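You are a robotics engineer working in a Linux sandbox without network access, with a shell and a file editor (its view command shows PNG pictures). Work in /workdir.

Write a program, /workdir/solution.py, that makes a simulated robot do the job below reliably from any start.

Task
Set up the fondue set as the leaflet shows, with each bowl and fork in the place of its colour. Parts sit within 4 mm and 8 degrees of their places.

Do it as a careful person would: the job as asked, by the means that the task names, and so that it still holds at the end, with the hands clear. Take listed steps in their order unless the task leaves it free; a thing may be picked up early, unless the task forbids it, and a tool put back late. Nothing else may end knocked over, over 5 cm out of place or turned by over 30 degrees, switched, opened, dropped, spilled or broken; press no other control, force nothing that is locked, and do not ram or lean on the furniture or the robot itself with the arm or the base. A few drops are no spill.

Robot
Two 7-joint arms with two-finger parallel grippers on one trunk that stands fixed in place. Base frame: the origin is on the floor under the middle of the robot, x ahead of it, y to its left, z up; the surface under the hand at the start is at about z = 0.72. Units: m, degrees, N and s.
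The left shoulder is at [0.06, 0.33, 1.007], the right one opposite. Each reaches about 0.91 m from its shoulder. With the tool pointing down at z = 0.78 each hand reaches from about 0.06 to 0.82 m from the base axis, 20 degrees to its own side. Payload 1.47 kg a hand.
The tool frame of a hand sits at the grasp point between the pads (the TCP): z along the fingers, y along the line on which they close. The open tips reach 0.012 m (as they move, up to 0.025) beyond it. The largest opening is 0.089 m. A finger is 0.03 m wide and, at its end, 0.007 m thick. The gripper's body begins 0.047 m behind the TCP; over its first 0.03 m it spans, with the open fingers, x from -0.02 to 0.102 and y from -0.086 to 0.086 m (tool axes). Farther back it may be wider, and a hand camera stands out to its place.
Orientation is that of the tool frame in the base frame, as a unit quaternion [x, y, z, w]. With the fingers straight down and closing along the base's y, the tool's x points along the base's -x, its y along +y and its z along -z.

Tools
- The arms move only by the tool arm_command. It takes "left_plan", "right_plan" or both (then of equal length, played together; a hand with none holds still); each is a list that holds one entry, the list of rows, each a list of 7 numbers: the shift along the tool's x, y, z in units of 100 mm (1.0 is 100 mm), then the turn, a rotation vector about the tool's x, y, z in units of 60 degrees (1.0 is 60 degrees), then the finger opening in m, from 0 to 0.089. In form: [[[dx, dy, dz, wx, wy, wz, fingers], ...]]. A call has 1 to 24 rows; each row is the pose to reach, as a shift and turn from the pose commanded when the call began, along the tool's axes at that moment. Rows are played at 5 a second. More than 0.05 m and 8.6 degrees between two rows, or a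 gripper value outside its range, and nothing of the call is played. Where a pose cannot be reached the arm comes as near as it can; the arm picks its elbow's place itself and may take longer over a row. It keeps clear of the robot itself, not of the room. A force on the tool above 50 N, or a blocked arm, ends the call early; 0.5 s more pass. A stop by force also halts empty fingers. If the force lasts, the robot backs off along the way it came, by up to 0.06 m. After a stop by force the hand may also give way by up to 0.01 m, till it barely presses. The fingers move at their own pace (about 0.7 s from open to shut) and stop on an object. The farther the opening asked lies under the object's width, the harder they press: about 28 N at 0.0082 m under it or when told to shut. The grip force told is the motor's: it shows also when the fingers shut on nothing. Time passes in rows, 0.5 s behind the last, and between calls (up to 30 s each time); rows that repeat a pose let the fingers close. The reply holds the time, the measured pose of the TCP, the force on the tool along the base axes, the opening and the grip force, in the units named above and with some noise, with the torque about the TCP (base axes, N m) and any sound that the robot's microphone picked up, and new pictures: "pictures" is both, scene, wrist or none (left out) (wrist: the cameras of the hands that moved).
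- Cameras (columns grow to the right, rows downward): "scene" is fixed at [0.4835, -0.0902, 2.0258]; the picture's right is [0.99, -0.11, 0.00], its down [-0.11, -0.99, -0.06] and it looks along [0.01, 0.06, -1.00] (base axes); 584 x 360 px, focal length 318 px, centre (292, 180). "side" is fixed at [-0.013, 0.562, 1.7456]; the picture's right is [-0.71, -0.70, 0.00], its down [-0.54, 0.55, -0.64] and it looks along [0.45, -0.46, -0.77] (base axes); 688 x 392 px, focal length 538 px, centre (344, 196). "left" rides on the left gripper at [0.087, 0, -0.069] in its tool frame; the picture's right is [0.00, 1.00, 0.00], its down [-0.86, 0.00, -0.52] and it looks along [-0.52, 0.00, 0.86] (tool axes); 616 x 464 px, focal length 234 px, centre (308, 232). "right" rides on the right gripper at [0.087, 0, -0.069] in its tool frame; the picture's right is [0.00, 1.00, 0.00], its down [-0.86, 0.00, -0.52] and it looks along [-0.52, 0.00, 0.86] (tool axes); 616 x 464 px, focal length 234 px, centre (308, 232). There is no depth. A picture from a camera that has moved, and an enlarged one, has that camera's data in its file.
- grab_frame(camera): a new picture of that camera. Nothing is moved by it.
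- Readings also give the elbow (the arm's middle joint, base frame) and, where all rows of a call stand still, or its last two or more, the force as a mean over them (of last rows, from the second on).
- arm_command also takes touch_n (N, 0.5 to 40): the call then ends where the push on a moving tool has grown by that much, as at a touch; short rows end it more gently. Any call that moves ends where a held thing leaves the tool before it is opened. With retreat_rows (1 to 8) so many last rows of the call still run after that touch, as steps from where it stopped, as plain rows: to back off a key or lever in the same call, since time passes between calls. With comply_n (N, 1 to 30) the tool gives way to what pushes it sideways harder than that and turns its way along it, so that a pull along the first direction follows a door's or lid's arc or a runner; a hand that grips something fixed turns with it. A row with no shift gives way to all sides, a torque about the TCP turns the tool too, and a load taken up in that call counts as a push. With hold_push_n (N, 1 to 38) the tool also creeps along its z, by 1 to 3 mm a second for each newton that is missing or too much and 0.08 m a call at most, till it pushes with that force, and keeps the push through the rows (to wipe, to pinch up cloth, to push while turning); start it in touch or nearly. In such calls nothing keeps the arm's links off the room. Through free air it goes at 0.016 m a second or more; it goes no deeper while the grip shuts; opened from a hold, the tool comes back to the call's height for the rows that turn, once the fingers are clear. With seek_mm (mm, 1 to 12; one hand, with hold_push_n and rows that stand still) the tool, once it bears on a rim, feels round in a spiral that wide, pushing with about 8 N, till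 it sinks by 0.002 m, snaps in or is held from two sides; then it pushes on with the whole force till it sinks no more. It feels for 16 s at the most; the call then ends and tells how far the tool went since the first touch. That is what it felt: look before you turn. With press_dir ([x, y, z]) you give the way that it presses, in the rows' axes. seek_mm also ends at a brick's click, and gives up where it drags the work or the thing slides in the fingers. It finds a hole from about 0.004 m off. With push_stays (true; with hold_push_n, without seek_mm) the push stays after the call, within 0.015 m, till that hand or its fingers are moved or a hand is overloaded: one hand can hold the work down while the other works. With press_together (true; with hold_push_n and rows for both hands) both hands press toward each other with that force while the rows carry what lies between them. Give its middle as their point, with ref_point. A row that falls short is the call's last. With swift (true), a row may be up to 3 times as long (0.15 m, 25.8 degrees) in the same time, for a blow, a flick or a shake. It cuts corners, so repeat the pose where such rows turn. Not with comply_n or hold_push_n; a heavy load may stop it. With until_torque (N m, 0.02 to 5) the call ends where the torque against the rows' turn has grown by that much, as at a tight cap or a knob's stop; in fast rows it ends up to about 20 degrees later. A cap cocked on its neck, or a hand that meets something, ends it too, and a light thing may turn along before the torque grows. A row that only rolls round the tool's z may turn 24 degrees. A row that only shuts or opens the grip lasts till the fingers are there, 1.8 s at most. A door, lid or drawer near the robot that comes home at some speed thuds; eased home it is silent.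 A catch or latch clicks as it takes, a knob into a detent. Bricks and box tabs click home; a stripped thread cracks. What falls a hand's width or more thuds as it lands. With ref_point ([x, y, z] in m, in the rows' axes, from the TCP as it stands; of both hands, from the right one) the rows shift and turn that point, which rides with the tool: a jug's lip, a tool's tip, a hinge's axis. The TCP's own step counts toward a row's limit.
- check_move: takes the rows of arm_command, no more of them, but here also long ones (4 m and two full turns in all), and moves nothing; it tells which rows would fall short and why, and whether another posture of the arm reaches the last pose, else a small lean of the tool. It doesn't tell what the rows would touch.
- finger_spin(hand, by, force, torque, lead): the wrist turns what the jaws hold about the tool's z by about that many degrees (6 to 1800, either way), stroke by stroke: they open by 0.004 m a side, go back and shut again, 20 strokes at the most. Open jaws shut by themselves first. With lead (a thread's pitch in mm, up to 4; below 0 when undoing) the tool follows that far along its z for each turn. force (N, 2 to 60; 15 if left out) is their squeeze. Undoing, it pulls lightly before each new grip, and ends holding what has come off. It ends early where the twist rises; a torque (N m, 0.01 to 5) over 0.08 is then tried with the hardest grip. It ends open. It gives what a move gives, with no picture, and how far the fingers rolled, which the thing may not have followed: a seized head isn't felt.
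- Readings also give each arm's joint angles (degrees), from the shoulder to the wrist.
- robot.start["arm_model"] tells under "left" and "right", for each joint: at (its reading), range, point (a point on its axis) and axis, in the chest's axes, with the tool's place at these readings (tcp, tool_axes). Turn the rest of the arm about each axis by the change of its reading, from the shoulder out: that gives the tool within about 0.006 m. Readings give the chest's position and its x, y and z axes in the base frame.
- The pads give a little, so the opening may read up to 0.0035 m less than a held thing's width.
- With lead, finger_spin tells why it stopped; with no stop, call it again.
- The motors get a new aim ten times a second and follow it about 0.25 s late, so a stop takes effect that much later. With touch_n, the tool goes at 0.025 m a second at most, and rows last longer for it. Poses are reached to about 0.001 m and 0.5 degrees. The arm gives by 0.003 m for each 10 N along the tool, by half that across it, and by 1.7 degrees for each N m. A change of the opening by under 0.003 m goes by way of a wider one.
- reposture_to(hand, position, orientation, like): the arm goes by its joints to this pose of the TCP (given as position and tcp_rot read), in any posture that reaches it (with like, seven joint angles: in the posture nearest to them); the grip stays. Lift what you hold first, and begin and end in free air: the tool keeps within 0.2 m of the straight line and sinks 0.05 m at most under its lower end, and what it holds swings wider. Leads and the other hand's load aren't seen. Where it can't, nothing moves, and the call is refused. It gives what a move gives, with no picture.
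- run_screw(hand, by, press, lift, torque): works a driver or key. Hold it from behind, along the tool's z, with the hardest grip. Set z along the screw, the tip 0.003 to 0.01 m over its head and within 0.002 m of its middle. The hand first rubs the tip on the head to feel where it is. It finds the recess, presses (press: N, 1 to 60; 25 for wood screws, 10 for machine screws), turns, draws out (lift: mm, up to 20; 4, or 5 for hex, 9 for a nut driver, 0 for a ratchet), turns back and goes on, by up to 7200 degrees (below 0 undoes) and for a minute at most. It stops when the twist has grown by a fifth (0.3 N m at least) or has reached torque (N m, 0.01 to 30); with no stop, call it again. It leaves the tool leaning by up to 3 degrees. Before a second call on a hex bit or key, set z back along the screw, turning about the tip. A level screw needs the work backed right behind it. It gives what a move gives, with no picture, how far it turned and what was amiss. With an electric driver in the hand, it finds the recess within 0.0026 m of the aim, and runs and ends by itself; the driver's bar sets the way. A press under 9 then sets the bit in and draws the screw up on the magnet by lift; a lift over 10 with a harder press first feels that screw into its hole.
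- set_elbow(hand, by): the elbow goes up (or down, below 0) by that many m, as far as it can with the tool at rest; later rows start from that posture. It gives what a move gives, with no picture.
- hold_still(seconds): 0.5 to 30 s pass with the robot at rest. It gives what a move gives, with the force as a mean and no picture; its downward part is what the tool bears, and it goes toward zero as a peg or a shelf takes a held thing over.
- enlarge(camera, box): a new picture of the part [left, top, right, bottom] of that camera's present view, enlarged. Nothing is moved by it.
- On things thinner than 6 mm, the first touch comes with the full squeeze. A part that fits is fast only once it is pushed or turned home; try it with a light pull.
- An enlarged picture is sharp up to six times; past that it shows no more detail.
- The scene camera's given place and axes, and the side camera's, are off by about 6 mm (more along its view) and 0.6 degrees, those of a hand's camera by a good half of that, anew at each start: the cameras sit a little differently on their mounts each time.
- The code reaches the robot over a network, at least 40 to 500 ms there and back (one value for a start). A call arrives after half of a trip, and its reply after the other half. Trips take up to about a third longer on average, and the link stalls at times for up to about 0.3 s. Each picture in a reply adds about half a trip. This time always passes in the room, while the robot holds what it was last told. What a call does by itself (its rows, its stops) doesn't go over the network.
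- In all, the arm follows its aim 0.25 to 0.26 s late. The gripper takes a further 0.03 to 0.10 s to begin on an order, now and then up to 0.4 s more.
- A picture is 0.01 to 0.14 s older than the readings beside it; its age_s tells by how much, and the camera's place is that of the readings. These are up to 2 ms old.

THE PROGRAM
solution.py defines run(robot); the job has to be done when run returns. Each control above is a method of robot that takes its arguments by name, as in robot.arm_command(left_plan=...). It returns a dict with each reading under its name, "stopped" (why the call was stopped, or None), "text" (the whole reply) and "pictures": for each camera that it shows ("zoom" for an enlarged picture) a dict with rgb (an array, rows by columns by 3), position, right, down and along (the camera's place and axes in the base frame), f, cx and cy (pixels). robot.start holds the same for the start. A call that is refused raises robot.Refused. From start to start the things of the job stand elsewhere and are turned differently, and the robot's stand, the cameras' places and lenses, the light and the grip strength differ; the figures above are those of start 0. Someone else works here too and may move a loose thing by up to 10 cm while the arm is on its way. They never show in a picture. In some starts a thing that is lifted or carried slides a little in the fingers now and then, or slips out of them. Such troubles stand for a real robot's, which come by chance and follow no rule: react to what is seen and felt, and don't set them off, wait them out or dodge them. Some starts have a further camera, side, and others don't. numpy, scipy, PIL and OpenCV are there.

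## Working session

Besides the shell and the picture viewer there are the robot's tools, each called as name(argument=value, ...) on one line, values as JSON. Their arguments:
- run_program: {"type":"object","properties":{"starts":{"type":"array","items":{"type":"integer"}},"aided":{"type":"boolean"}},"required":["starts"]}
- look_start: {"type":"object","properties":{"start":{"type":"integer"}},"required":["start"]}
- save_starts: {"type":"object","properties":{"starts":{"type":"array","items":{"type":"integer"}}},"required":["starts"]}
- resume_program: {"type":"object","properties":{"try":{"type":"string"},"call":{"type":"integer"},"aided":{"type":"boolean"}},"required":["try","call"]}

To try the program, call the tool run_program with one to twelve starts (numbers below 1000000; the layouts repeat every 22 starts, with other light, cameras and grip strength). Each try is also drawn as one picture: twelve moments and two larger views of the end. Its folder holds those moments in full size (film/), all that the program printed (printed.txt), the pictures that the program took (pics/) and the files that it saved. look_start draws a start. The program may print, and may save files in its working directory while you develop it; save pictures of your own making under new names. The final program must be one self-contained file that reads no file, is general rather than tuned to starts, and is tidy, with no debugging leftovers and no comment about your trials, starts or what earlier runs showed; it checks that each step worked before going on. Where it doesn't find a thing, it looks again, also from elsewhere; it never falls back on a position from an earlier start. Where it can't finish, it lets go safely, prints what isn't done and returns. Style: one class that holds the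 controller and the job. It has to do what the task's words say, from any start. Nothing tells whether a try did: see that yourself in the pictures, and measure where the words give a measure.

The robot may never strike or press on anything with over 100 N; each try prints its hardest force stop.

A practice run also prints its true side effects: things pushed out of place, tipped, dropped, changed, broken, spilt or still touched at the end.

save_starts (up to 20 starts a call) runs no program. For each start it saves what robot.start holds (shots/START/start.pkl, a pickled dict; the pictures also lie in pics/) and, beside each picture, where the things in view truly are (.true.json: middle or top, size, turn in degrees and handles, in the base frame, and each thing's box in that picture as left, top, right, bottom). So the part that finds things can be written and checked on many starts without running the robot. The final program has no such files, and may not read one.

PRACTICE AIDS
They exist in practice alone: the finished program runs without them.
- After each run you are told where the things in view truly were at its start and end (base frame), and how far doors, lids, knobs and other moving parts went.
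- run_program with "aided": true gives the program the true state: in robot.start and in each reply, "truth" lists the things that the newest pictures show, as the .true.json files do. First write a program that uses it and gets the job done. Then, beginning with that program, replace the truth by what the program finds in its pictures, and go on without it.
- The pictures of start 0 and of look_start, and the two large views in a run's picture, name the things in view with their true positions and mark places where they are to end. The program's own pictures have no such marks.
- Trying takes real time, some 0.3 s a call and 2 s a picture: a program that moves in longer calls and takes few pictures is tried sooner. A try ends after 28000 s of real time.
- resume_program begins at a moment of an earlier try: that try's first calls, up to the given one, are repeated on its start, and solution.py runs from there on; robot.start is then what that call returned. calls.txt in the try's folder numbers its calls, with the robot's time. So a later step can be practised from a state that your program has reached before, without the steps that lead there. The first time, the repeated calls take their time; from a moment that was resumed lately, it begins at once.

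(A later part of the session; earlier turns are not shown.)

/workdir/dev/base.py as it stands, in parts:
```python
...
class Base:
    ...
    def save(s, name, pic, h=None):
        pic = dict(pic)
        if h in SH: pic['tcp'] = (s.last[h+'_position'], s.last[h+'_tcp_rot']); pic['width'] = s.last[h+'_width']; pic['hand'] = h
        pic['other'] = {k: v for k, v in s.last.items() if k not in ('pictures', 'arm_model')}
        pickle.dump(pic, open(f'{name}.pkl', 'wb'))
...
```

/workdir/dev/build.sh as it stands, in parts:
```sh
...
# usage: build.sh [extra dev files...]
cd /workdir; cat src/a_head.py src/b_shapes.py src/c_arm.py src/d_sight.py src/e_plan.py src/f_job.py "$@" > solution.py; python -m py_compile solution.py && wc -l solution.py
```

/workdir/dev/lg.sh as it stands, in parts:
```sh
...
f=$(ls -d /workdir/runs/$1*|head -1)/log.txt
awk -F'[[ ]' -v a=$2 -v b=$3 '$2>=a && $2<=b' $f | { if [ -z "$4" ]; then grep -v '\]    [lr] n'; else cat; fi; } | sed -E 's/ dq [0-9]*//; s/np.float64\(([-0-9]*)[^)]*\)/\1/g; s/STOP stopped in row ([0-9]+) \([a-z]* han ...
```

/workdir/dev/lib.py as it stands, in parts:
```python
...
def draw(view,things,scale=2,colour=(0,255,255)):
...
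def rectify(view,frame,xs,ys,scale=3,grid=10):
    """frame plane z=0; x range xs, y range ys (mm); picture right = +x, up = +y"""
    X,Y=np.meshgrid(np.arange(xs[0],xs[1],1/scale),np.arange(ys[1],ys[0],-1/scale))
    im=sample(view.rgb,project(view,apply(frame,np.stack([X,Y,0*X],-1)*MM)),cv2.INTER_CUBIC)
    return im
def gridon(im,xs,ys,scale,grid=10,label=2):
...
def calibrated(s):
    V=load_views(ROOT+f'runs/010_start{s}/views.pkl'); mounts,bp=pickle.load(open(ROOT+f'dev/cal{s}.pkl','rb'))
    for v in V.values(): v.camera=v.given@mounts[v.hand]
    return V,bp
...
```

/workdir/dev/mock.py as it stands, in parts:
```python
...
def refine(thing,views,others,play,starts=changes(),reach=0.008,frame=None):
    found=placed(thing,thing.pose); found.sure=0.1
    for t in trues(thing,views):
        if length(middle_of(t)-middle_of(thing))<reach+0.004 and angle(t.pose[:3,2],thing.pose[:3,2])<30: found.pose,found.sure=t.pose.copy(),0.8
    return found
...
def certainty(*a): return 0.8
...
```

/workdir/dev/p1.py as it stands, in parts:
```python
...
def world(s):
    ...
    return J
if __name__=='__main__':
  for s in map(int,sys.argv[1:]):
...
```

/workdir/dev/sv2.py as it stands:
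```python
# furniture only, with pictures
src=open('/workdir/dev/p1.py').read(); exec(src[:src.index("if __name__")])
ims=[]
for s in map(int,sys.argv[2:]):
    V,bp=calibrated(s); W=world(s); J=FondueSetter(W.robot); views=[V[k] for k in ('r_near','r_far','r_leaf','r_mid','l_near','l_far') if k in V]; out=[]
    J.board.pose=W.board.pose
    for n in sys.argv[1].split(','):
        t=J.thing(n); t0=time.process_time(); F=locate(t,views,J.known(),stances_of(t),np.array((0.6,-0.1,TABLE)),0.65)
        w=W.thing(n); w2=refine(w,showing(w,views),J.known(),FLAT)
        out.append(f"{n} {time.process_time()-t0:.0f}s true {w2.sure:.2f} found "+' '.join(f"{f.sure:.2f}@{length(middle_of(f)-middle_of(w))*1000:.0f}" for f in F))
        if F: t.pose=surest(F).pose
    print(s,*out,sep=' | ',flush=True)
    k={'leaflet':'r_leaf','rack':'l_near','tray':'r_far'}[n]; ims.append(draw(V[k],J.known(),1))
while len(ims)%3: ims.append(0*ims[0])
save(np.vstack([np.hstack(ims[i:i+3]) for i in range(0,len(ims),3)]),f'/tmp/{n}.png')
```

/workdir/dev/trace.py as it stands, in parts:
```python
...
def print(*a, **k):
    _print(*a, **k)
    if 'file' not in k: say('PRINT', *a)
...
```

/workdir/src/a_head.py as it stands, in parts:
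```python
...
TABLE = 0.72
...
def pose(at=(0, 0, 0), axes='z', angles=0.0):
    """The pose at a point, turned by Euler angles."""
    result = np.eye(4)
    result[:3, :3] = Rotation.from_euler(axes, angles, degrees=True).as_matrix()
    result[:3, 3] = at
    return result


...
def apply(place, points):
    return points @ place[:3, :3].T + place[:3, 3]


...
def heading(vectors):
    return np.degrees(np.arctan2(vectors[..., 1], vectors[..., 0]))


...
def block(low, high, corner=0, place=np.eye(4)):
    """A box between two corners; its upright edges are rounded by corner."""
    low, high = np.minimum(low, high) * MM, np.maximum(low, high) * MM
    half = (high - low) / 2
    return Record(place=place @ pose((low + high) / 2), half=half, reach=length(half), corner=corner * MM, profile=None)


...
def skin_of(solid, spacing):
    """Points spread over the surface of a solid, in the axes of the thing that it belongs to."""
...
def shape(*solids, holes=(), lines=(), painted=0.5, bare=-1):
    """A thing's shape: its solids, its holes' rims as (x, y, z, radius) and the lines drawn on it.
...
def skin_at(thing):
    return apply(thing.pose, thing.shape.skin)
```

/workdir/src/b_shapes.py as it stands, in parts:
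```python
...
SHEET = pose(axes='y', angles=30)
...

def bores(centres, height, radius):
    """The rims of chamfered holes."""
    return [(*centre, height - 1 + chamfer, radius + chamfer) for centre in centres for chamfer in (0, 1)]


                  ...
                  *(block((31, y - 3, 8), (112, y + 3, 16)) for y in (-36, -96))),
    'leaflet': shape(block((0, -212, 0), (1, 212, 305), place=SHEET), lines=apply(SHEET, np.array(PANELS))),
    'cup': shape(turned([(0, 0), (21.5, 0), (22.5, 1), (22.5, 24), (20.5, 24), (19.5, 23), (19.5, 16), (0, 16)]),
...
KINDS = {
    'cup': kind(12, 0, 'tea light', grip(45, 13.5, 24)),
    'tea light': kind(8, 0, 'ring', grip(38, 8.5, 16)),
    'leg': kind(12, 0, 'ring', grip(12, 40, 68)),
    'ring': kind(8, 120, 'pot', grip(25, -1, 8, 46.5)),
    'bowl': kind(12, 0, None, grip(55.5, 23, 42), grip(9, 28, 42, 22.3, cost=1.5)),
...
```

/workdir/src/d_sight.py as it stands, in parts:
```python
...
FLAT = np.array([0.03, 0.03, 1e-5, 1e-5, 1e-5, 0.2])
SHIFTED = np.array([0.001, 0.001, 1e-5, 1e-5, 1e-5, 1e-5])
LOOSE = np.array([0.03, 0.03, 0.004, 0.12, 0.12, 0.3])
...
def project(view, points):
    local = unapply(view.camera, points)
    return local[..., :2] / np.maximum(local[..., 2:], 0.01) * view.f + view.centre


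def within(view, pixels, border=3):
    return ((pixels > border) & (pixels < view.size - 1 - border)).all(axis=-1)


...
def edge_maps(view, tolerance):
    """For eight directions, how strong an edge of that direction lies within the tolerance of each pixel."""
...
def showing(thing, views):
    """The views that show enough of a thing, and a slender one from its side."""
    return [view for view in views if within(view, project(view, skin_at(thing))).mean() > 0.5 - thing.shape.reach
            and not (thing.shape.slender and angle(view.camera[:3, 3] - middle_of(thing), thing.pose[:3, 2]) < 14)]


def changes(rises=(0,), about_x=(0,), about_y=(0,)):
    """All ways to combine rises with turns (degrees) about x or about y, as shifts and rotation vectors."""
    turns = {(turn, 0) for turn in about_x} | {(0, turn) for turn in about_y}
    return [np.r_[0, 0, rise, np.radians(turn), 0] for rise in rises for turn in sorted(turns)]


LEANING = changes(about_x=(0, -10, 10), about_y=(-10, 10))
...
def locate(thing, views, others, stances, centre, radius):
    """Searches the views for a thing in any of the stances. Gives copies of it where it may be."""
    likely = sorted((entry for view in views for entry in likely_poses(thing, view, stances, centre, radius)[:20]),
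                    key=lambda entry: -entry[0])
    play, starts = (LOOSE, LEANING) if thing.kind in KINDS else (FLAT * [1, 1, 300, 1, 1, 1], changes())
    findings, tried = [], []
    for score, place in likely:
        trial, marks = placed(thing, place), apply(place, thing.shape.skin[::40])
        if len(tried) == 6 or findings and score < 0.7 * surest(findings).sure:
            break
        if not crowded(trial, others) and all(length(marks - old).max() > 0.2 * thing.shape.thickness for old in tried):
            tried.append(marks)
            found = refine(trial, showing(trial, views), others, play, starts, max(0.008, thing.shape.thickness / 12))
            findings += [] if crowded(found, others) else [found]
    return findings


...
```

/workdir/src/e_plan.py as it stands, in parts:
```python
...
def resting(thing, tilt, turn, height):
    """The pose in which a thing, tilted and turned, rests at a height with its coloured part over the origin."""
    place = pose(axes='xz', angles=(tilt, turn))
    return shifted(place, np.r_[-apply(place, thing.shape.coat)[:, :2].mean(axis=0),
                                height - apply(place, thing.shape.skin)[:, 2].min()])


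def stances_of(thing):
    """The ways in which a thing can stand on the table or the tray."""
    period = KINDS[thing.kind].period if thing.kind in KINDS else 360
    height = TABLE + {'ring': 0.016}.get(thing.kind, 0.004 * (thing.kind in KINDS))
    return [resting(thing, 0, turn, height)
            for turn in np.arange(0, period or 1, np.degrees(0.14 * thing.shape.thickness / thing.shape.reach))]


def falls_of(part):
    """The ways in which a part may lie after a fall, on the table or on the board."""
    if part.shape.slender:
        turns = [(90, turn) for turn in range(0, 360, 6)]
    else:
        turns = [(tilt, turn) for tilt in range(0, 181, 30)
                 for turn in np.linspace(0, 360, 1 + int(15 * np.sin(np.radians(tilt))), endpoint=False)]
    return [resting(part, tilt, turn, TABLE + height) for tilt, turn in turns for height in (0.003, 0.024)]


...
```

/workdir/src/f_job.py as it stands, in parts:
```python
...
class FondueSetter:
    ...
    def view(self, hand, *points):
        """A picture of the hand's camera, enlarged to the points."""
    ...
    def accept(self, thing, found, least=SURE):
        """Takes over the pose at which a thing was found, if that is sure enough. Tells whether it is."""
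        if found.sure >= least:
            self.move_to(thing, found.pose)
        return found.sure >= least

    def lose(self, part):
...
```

View /tmp/leaflet.png

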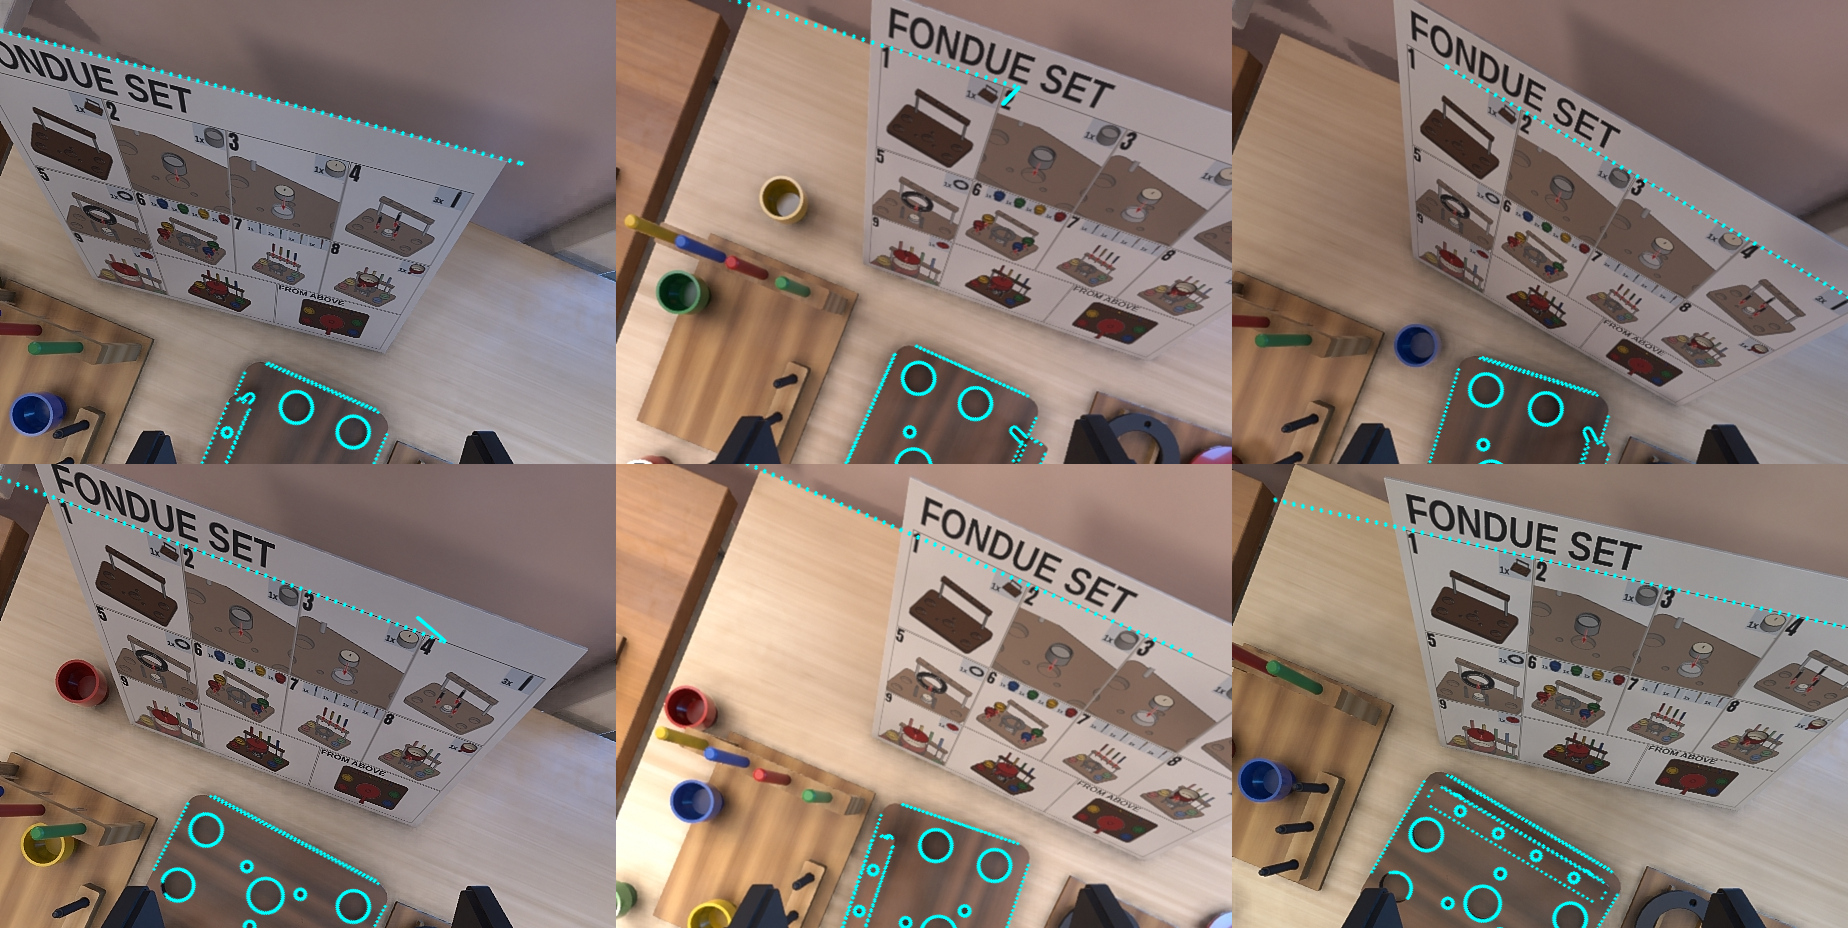

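```bash
cd /workdir; grep -n -A48 "^def likely_poses" /tmp/src_v1/d_sight.py | cut -c1-170; grep -n -A22 "^def locate" /tmp/src_v1/d_sight.py | cut -c1-170; grep -n -A12 "^def stances" /tmp/src_v1/*.py | cut -c1-190
```

```text
174:def likely_poses(thing, view, stances, centre, radius):
175-    """The poses that explain a view best, of stances shifted to all points within the radius of the centre."""
176-    eye, step = view.camera[:3, 3], max(2.5 * MM, thing.shape.thickness / 20)
177-    scale = view.f / length(centre - eye)
178-    maps = edge_maps(view, int(np.ceil(0.5 * step * scale)))
179-    paint = np.float32(view.paints[thing.colour] if thing.colour else np.ones_like(view.light))
180-    promising = cv2.blur(paint, (int(max(0.03, 1.3 * thing.shape.thickness) * scale),) * 2) > 0.15 * thing.shape.painted
181-    count = min(15, int(radius / step) + 1)
182-    ticks, side = np.arange(-count, count + 1) * step, (2 * count + 1) * step
183-    shifts = np.stack(np.meshgrid(ticks, ticks, [0]), -1).reshape(-1, 3)
184-    tiles = np.arange(-round(radius / side), round(radius / side) + 1) * side
185-    found = []
186-    for tile in np.stack(np.meshgrid(tiles + centre[0], tiles + centre[1], [0]), -1).reshape(-1, 3):
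187-        spots = shifts[(lookup(view, promising[None], 0, tile + apply(stances[0], thing.shape.middle)[None], shifts) > 0)
188-                       & (length((tile + shifts - centre)[:, :2]) <= radius + step)]
189-        for stance in stances if len(spots) else ():
190-            trial = Record(shape=thing.shape, pose=shifted(stance, tile))
191-            points, tangents = outline(trial, eye, max(step, thing.shape.reach / 12))
192-            directions = np.round(heading(normals_of(view, points, tangents)) / 22.5).astype(int) % 8
193-            scores = lookup(view, maps, directions, points, spots)
194-            if thing.colour:
195-                scores *= np.minimum(1, lookup(view, paint[None], 0, surface(trial, eye), spots) / thing.shape.painted)
196-            for _ in range(2):
197-                best = np.argmax(scores)
198-                found.append((scores[best], shifted(trial.pose, spots[best])))
199-                scores[length(spots - spots[best]) < 4 * step] = 0
200-    return sorted(found, key=lambda entry: -entry[0])
201-
202-
203-def lookup(view, maps, layers, points, shifts):
204-    """The mean of the maps under the points, for each shift of them."""
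205-    local = np.float32(unapply(view.camera, points)) + np.float32(shifts @ view.camera[:3, :3])[:, None]
206-    scale = np.float32(view.f) / np.maximum(local[..., 2], np.float32(0.01))
207-    columns, rows = ((local[..., axis] * scale + np.float32(view.centre[axis] + 0.5)).astype(np.int32) for axis in (0, 1))
208-    inside = (columns >= 0) & (columns < view.size[0]) & (rows >= 0) & (rows < view.size[1])
209-    return (maps[layers, rows * inside, columns * inside] * inside).sum(axis=1) / max(len(points), 1)
210-
211-
212-def certainty(thing, views, others):
213-    """How well a thing's pose explains the views, from 0 to 1."""
214-    on_edge = [strength for view in views if (match := edge_matches(view, thing, others, 1.2 * MM))
215-               for strength in (match.strengths * (np.abs(match.offsets) < 0.4 * MM + match.grain)).max(axis=1)]
216-    return sum(on_edge) / (len(on_edge) + 8) * paint_share(thing, views, others)
217-
218-
219-def showing(thing, views):
220-    """The views that show enough of a thing, and a slender one from its side."""
221-    skin = apply(thing.pose, thing.shape.skin)
222-    return [view for view in views if within(view, project(view, skin)).mean() > 0.5 - thing.shape.reach
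243:def locate(thing, views, others, stances, centre, radius, play):
244-    """Searches the views for a thing and leaves it where it fits best. Tells how sure that is."""
245-    found = sorted((entry for view in views for entry in likely_poses(thing, view, stances, centre, radius)[:12]),
246-                   key=lambda entry: -entry[0])
247-    best, tried = (0.0, None), []
248-    for score, place in found:
249-        thing.pose, marks = place, apply(place, thing.shape.skin[::40])
250-        if len(tried) == 6 or score < 0.7 * best[0]:
251-            break
252-        if not crowded(thing, others) and all(length(marks - old).max() > 0.2 * thing.shape.thickness for old in tried):
253-            tried.append(marks)
254-            sure = refine(thing, showing(thing, views), others, play, max(0.008, thing.shape.thickness / 12))
255-            if sure > best[0] and not crowded(thing, others):
256-                best = sure, thing.pose
257-    thing.pose = best[1]
258-    return best[0]
259-
260-
261-def crowded(thing, others):
262-    """Whether a thing would share its room with one of the other loose things."""
263-    middle = apply(thing.pose, thing.shape.middle)
264-    return any(length(apply(other.pose, other.shape.middle) - middle) < 0.3 * (thing.shape.thickness + other.shape.thickness)
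265-               for other in others if other is not thing and other.kind in KINDS and thing.kind in KINDS)
/tmp/src_v1/e_plan.py:154:def stances_of(thing, fallen):
/tmp/src_v1/e_plan.py-155-    """The ways in which a thing can stand on the table, or lie there after a fall."""
/tmp/src_v1/e_plan.py-156-    period = KINDS[thing.kind].period if thing.kind in KINDS else 360
/tmp/src_v1/e_plan.py-157-    if not fallen:
/tmp/src_v1/e_plan.py-158-        turns = np.arange(0, period or 1, np.degrees(0.14 * thing.shape.thickness / thing.shape.reach))
/tmp/src_v1/e_plan.py-159-        height = {'ring': 0.016}.get(thing.kind, 0.004 * (thing.kind in KINDS))
/tmp/src_v1/e_plan.py-160-        return [pose((0, 0, TABLE + height), 'z', turn) for turn in turns]
/tmp/src_v1/e_plan.py-161-    return [pose((0, 0, TABLE + 0.006), 'xz', (90, turn)) for turn in range(0, 360, 10)]
/tmp/src_v1/e_plan.py-162-
/tmp/src_v1/e_plan.py-163-
/tmp/src_v1/e_plan.py-164-def misplacement(part, place):
/tmp/src_v1/e_plan.py-165-    """How far (m) and by how many degrees a part is from a pose."""
/tmp/src_v1/e_plan.py-166-    change, period = between(place, part.pose), KINDS[part.kind].period
```

```bash
cd /workdir; python - <<'E'
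s=open('src/d_sight.py').read()
s=s.replace('''def likely_poses(thing, view, stances, centre, radius):''','''def cover_of(view, things):
    """The pixels of a view that the things take up."""
    covered = np.zeros(view.light.shape, np.uint8)
    for thing, solid in ((thing, solid) for thing in things for solid in thing.shape.solids):
        pixels = np.clip(project(view, apply(thing.pose, skin_of(solid, 0.05))), -5000, 5000)
        cv2.fillConvexPoly(covered, cv2.convexHull(pixels.astype(np.int32)), 1)
    return cv2.dilate(covered, np.ones((7, 7), np.uint8)) > 0


def likely_poses(thing, view, others, stances, centre, radius):''')
s=s.replace('''    maps = edge_maps(view, int(np.ceil(0.5 * step * scale)))
''','''    taken = cover_of(view, [other for other in others if thing.kind not in KINDS or other.kind == 'leaflet'])
    maps = edge_maps(view, int(np.ceil(0.5 * step * scale))) * np.where(taken, np.float32(0.3), np.float32(1))
''')
s=s.replace('''    likely = sorted((entry for view in views for entry in likely_poses(thing, view, stances, centre, radius)[:20]),
                    key=lambda entry: -entry[0])''','''    likely = sorted((entry for view in views for entry in likely_poses(thing, view, others, stances, centre, radius)),
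                    key=lambda entry: -entry[0])''')
s=s.replace("    return sorted(found, key=lambda entry: -entry[0])\n","    return found\n")
s=s.replace("    for score, place in likely:","    for score, place in likely[:150]:")
open('src/d_sight.py','w').write(s)
s=open('src/e_plan.py').read()
a=s.index("def stances_of"); b=s.index("def falls_of")
s=s[:a]+'''def stances_of(thing):
    """The ways in which a thing can stand on the table or the tray. The leaflet faces the robot."""
    if thing.kind not in KINDS:
        return [resting(thing, 0, turn, TABLE) for turn in range(-180, 180, 4) if thing.kind != 'leaflet' or abs(turn) < 45]
    return [resting(thing, 0, turn, TABLE + (0.016 if thing.kind == 'ring' else 0.004))
            for turn in range(0, KINDS[thing.kind].period or 1, 10)]


'''+s[b:]
open('src/e_plan.py','w').write(s)
s=open('dev/sv2.py').read()
s=s.replace("    print(s,*out","    if n=='leaflet': print(t.pose[:3,3].round(3),heading(t.pose[:3,0]).round())\n    print(s,*out")
open('dev/sv2.py','w').write(s)
E
export OMP_NUM_THREADS=1 OPENBLAS_NUM_THREADS=1; (python dev/sv2.py leaflet,rack,tray 0 1 2 5 8 10 > /tmp/a.txt 2>&1 & python dev/sv2.py leaflet,rack,tray 3 4 6 7 9 > /tmp/b.txt 2>&1; wait); cat /tmp/a.txt /tmp/b.txt | sed -E 's/ 0\.[012][0-9]@[0-9]+//g'
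```

```text
0 | leaflet 1s true 0.63 found 0.68@10 0.43@46 | rack 15s true 0.60 found 0.59@2 0.32@590 0.31@259 0.42@2 | tray 14s true 0.56 found 0.57@1 0.47@3 0.34@55
1 | leaflet 1s true 0.43 found 0.53@49 0.40@422 0.43@1 | rack 15s true 0.66 found 0.66@1 | tray 13s true 0.50 found 0.51@2 0.36@917
2 | leaflet 1s true 0.66 found 0.69@10 0.50@108 | rack 13s true 0.57 found 0.57@1 0.38@4 | tray 11s true 0.48 found 0.48@1
5 | leaflet 1s true 0.60 found 0.63@7 0.51@109 | rack 13s true 0.65 found 0.65@1 | tray 12s true 0.61 found 0.61@2 0.60@2
8 | leaflet 1s true 0.49 found 0.40@15 | rack 14s true 0.62 found 0.62@1 | tray 12s true 0.57 found 0.56@1 0.37@876
10 | leaflet 1s true 0.65 found 0.36@72 0.58@12 0.40@68 | rack 13s true 0.66 found 0.65@1 | tray 14s true 0.65 found 0.65@1 0.32@157
3 | leaflet 1s true 0.68 found 0.34@635 | rack 15s true 0.68 found 0.68@1 | tray 13s true 0.60 found
4 | leaflet 1s true 0.49 found 0.62@13 0.30@111 0.43@110 | rack 17s true 0.66 found 0.66@2 | tray 13s true 0.60 found 0.60@2 0.33@930
6 | leaflet 1s true 0.53 found 0.53@13 | rack 13s true 0.61 found 0.62@1 | tray 11s true 0.45 found 0.44@1 0.44@1
7 | leaflet 1s true 0.69 found 0.64@8 | rack 13s true 0.59 found 0.58@2 | tray 12s true 0.58 found 0.58@0 0.36@1
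9 | leaflet 1s true 0.52 found 0.51@10 0.55@111 | rack 13s true 0.56 found 0.57@3 0.30@605 | tray 13s true 0.58 found 0.58@1
```

```bash
cd /workdir; cat > /tmp/t.py <<'E'
src=open('/workdir/dev/p1.py').read(); exec(src[:src.index("if __name__")])
ims=[]
for s in range(11):
    V,bp=calibrated(s); W=world(s); views=[V[k] for k in V]
    w=W.thing('leaflet'); vs=showing(w,views); w2=refine(w,vs,[W.board],np.array([.03,.03,.01,.02,.05,.1]),reach=0.02); w2=refine(w2,vs,[W.board],np.array([.03,.03,.01,.02,.05,.1]),reach=0.01)
    print(s,[v.name for v in vs],w2.pose[:3,3].round(3),Rotation.from_matrix(w2.pose[:3,:3]).as_euler('ZYX',degrees=True).round(1),round(w2.sure,2),[round(certainty(w2,[v],[W.board]),2) for v in vs])
    if s in (1,3,8,9): ims.append(draw(V['r_leaf'],[w2],1))
save(np.vstack([np.hstack(ims[i:i+2]) for i in range(0,len(ims),2)]))
E
export OMP_NUM_THREADS=1 OPENBLAS_NUM_THREADS=1; python /tmp/t.py | sed "s/np.float64//g; s/'//g"
```

```text
0 [r_leaf, l_far] [0.742 0.06  0.712] [8.4 1.2 0.6] 0.81 [(0.78), (0.84)]
1 [r_leaf] [ 0.816 -0.094  0.723] [ 2.3 -1.7 -1.6] 0.46 [(0.46)]
2 [r_mid, r_leaf] [ 0.757 -0.041  0.713] [-6.7 -0.3  0.2] 0.77 [(0.82), (0.73)]
3 [r_leaf] [ 0.85  -0.126  0.708] [ 5.7  3.4 -0. ] 0.7 [(0.7)]
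4 [r_leaf] [ 0.836 -0.091  0.71 ] [ 4.4 -0.1  0.3] 0.7 [(0.71)]
5 [r_leaf, l_far] [0.764 0.016 0.706] [4.  1.5 1.9] 0.65 [(0.65), (0.62)]
6 [r_leaf, l_far] [0.781 0.037 0.703] [2.  0.1 2.4] 0.62 [(0.66), (0.46)]
7 [r_leaf] [0.856 0.041 0.713] [1.1 3.4 1.3] 0.71 [(0.71)]
8 [r_far, r_leaf] [ 0.804 -0.146  0.711] [-2.3  0.5 -0.7] 0.64 [(0.76), (0.57)]
9 [r_mid, r_leaf, l_far] [ 0.739 -0.009  0.708] [0.7 0.8 2.1] 0.66 [(0.59), (0.64), (0.68)]
10 [r_leaf] [ 0.798 -0.093  0.709] [10.5  2.1  0.3] 0.66 [(0.67)]
```

View /tmp/m.png

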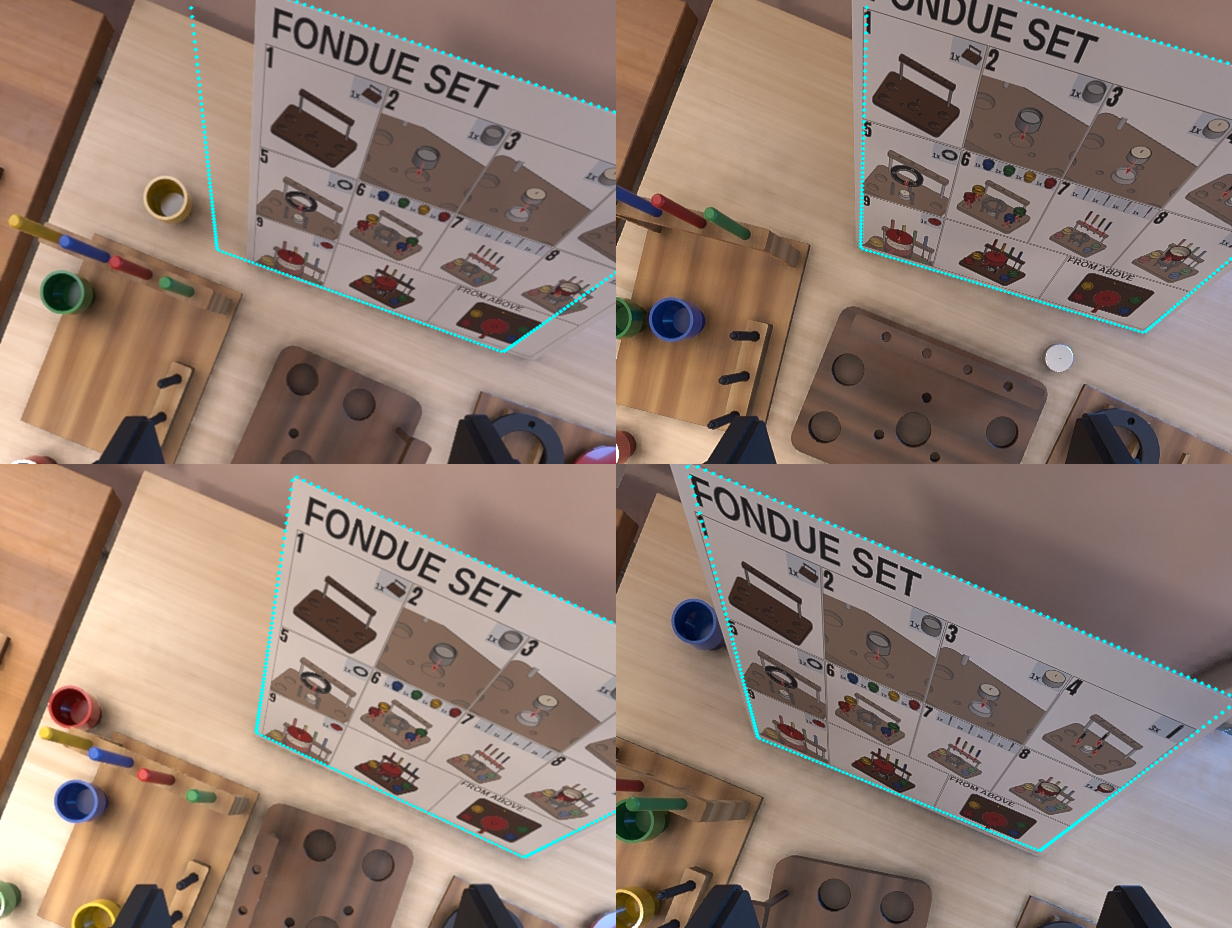

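```bash
cd /workdir; cat > /tmp/t.py <<'E'
src=open('/workdir/dev/p1.py').read(); exec(src[:src.index("if __name__")])
ims=[]
for s,ks in ((0,('r_leaf','l_far')),(2,('r_leaf','r_mid')),(9,('r_leaf','l_far'))):
    V,bp=calibrated(s); W=world(s); views=[V[k] for k in V]
    w=W.thing('leaflet'); sh=shape(block((0,-210,0),(1,210,297),place=SHEET)); w.shape=sh; vs=[v for v in views if within(v,project(v,skin_at(w))).mean()>0.25]
    w2=refine(w,vs,[W.board],np.array([.03,.03,.01,.001,.05,.1]),reach=0.02); w2=refine(w2,vs,[W.board],np.array([.03,.03,.01,.001,.05,.1]),reach=0.006)
    print(s,[v.name for v in vs],w2.pose[:3,3].round(3),Rotation.from_matrix(w2.pose[:3,:3]).as_euler('ZYX',degrees=True).round(1),round(w2.sure,2))
    F=w2.pose@SHEET; G=np.eye(4); G[:3,0]=-F[:3,1]; G[:3,1]=F[:3,2]; G[:3,2]=-F[:3,0]; G[:3,3]=F[:3,3]
    if s!=9:
      for k in ks: ims.append(gridon(rectify(V[k],G,(-230,230),(-20,320),1.7),(-230,230),(-20,320),1.7,50,1))
save(np.vstack([np.hstack(ims[i:i+2]) for i in range(0,len(ims),2)]))
E
export OMP_NUM_THREADS=1 OPENBLAS_NUM_THREADS=1; python /tmp/t.py | sed "s/np.float64//g; s/'//g"
```

```text
0 [r_leaf, l_far] [0.741 0.062 0.729] [8.1 0.8 0.1] 0.8
2 [r_mid, r_leaf] [ 0.753 -0.042  0.724] [-6.8  1.4 -0.2] 0.78
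9 [r_mid, r_leaf, l_far] [ 0.737 -0.009  0.724] [-0.7  1.5 -0. ] 0.67
```

View /tmp/m.png

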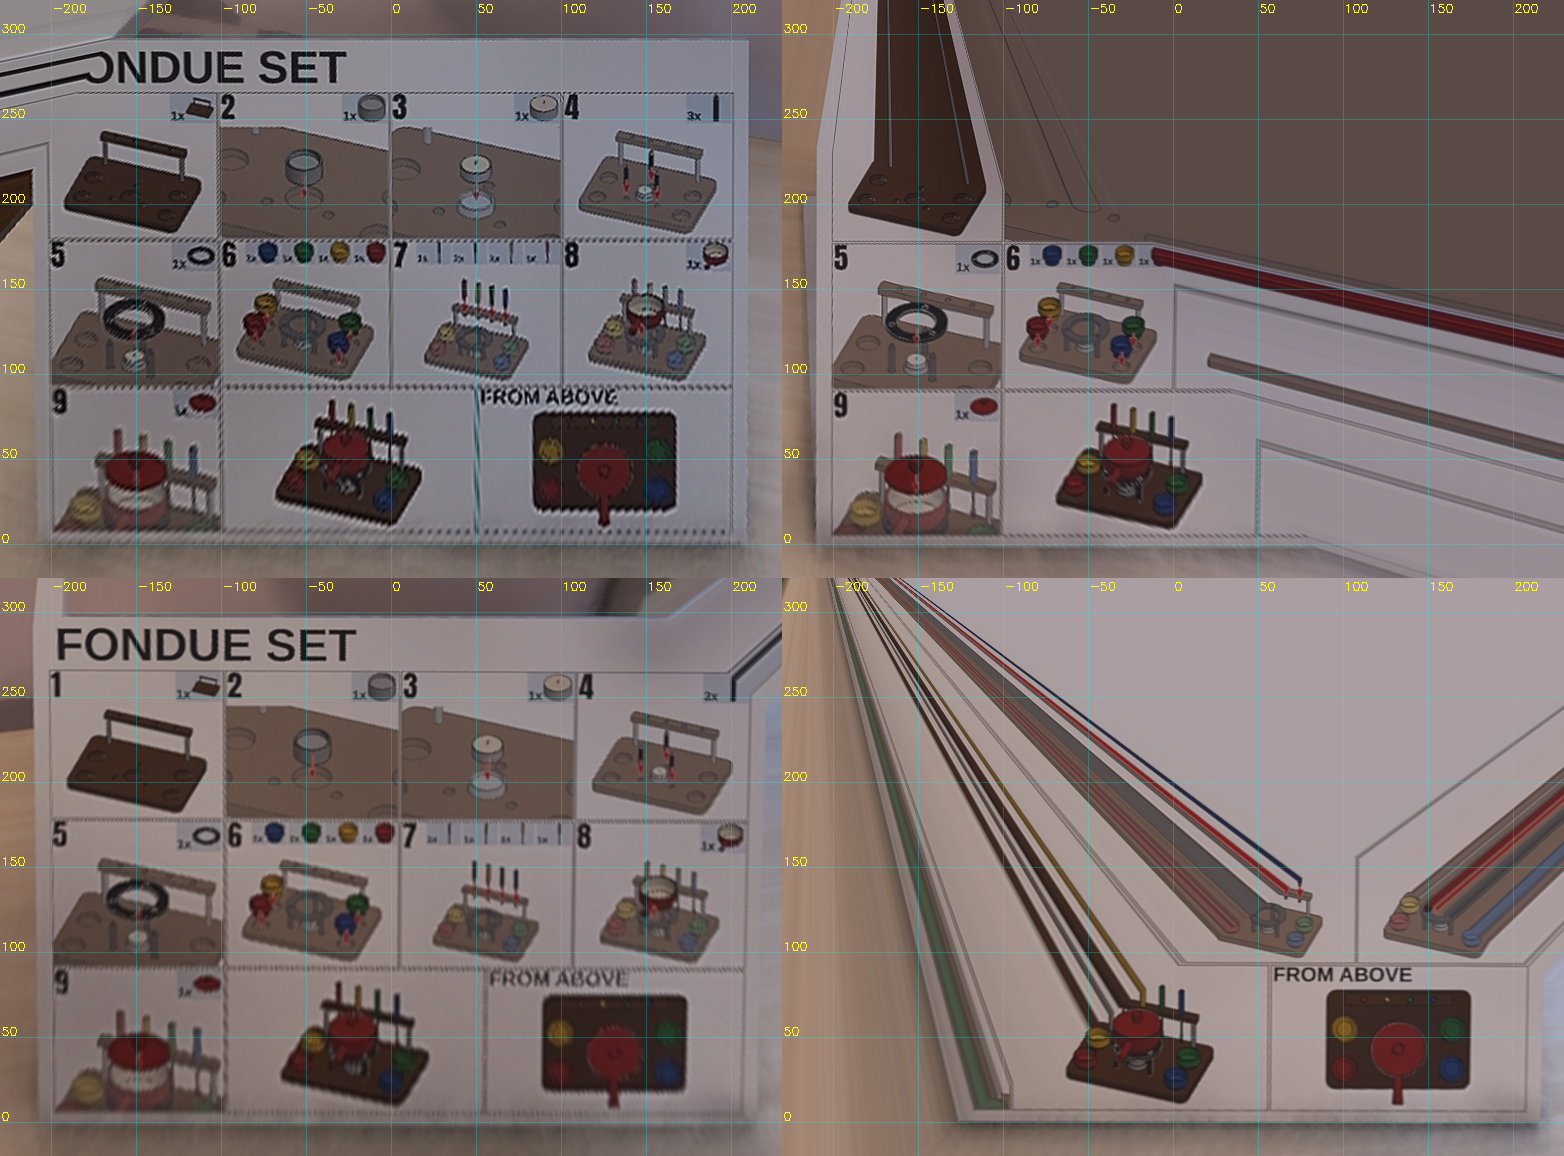

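```bash
cd /workdir; python - <<'E'
s=open('src/b_shapes.py').read()
a=s.index("SHEET = "); b=s.index("def bores")
s=s[:a]+'''SHEET = pose(axes='y', angles=31)
PANELS = ([((0, -201, z), (0, 201, z)) for z in (7, 92, 179, 265)]
          + [((0, y, 92), (0, y, 265)) for y in (-100, 0)] + [((0, y, 7), (0, y, 265)) for y in (-201, 100, 201)]
          + [((0, y, 20), (0, y, 76)) for y in (-84, -168)] * 3 + [((0, -86, z), (0, -166, z)) for z in (18, 77)] * 3)


'''+s[b:]
s=s.replace("shape(block((0, -212, 0), (1, 212, 305), place=SHEET)","shape(block((0, -210, -3), (1, 210, 297), place=SHEET)")
open('src/b_shapes.py','w').write(s)
s=open('src/d_sight.py').read()
s=s.replace("    play, starts = (LOOSE, LEANING) if thing.kind in KINDS else (FLAT * [1, 1, 300, 1, 1, 1], changes())\n",
"    play, starts = (LOOSE, LEANING) if thing.kind in KINDS else (PROPPED if thing.kind == 'leaflet' else FLAT, changes())\n")
s=s.replace("SHIFTED = ","PROPPED = np.array([0.03, 0.03, 0.008, 0.02, 0.02, 0.2])\nSHIFTED = ")
open('src/d_sight.py','w').write(s)
s=open('dev/sv2.py').read()
s=s.replace("    if n=='leaflet': print(t.pose[:3,3].round(3),heading(t.pose[:3,0]).round())\n","    if n=='leaflet': out.append(f'{t.pose[:3,3].round(3)} {heading(t.pose[:3,0]):.0f}')\n")
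open('dev/sv2.py','w').write(s)
E
export OMP_NUM_THREADS=1 OPENBLAS_NUM_THREADS=1; python dev/sv2.py leaflet 0 1 2 3 4 5 6 7 8 9 10 | sed -E 's/ 0\.[012][0-9]@[0-9]+//g'; python -c "
import cv2; im=cv2.imread('/tmp/leaflet.png'); cv2.imwrite('/tmp/m.png',cv2.resize(im,None,fx=0.6,fy=0.6,interpolation=cv2.INTER_AREA))"
```

```text
0 | leaflet 2s true 0.55 found 0.62@9 0.47@82 0.51@109 | [0.744 0.065 0.716] 9
1 | leaflet 2s true 0.21 found 0.55@44 0.42@620 0.57@664 0.31@272 | [ 0.275 -0.48   0.715] -0
2 | leaflet 2s true 0.61 found 0.69@8 0.55@110 0.52@106 0.60@595 | [ 0.757 -0.047  0.716] -6
3 | leaflet 2s true 0.49 found 0.43@639 0.37@580 0.57@686 | [ 0.273 -0.486  0.716] 0
4 | leaflet 2s true 0.38 found 0.70@9 0.34@108 0.40@109 | [ 0.836 -0.092  0.719] 5
5 | leaflet 2s true 0.55 found 0.48@12 0.42@79 0.91@712 | [ 0.222 -0.448  0.72 ] 0
6 | leaflet 2s true 0.53 found 0.68@9 0.62@672 0.52@101 | [0.779 0.037 0.716] 1
7 | leaflet 2s true 0.41 found 0.59@8 0.44@708 0.59@789 0.47@13 | [ 0.273 -0.493  0.717] -0
8 | leaflet 2s true 0.51 found 0.49@10 0.36@158 | [ 0.8   -0.157  0.723] 0
9 | leaflet 2s true 0.53 found 0.67@7 0.37@52 0.34@113 | [ 0.74  -0.008  0.718] 0
10 | leaflet 2s true 0.57 found 0.66@8 0.32@95 0.49@70 | [ 0.804 -0.092  0.718] 11
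```

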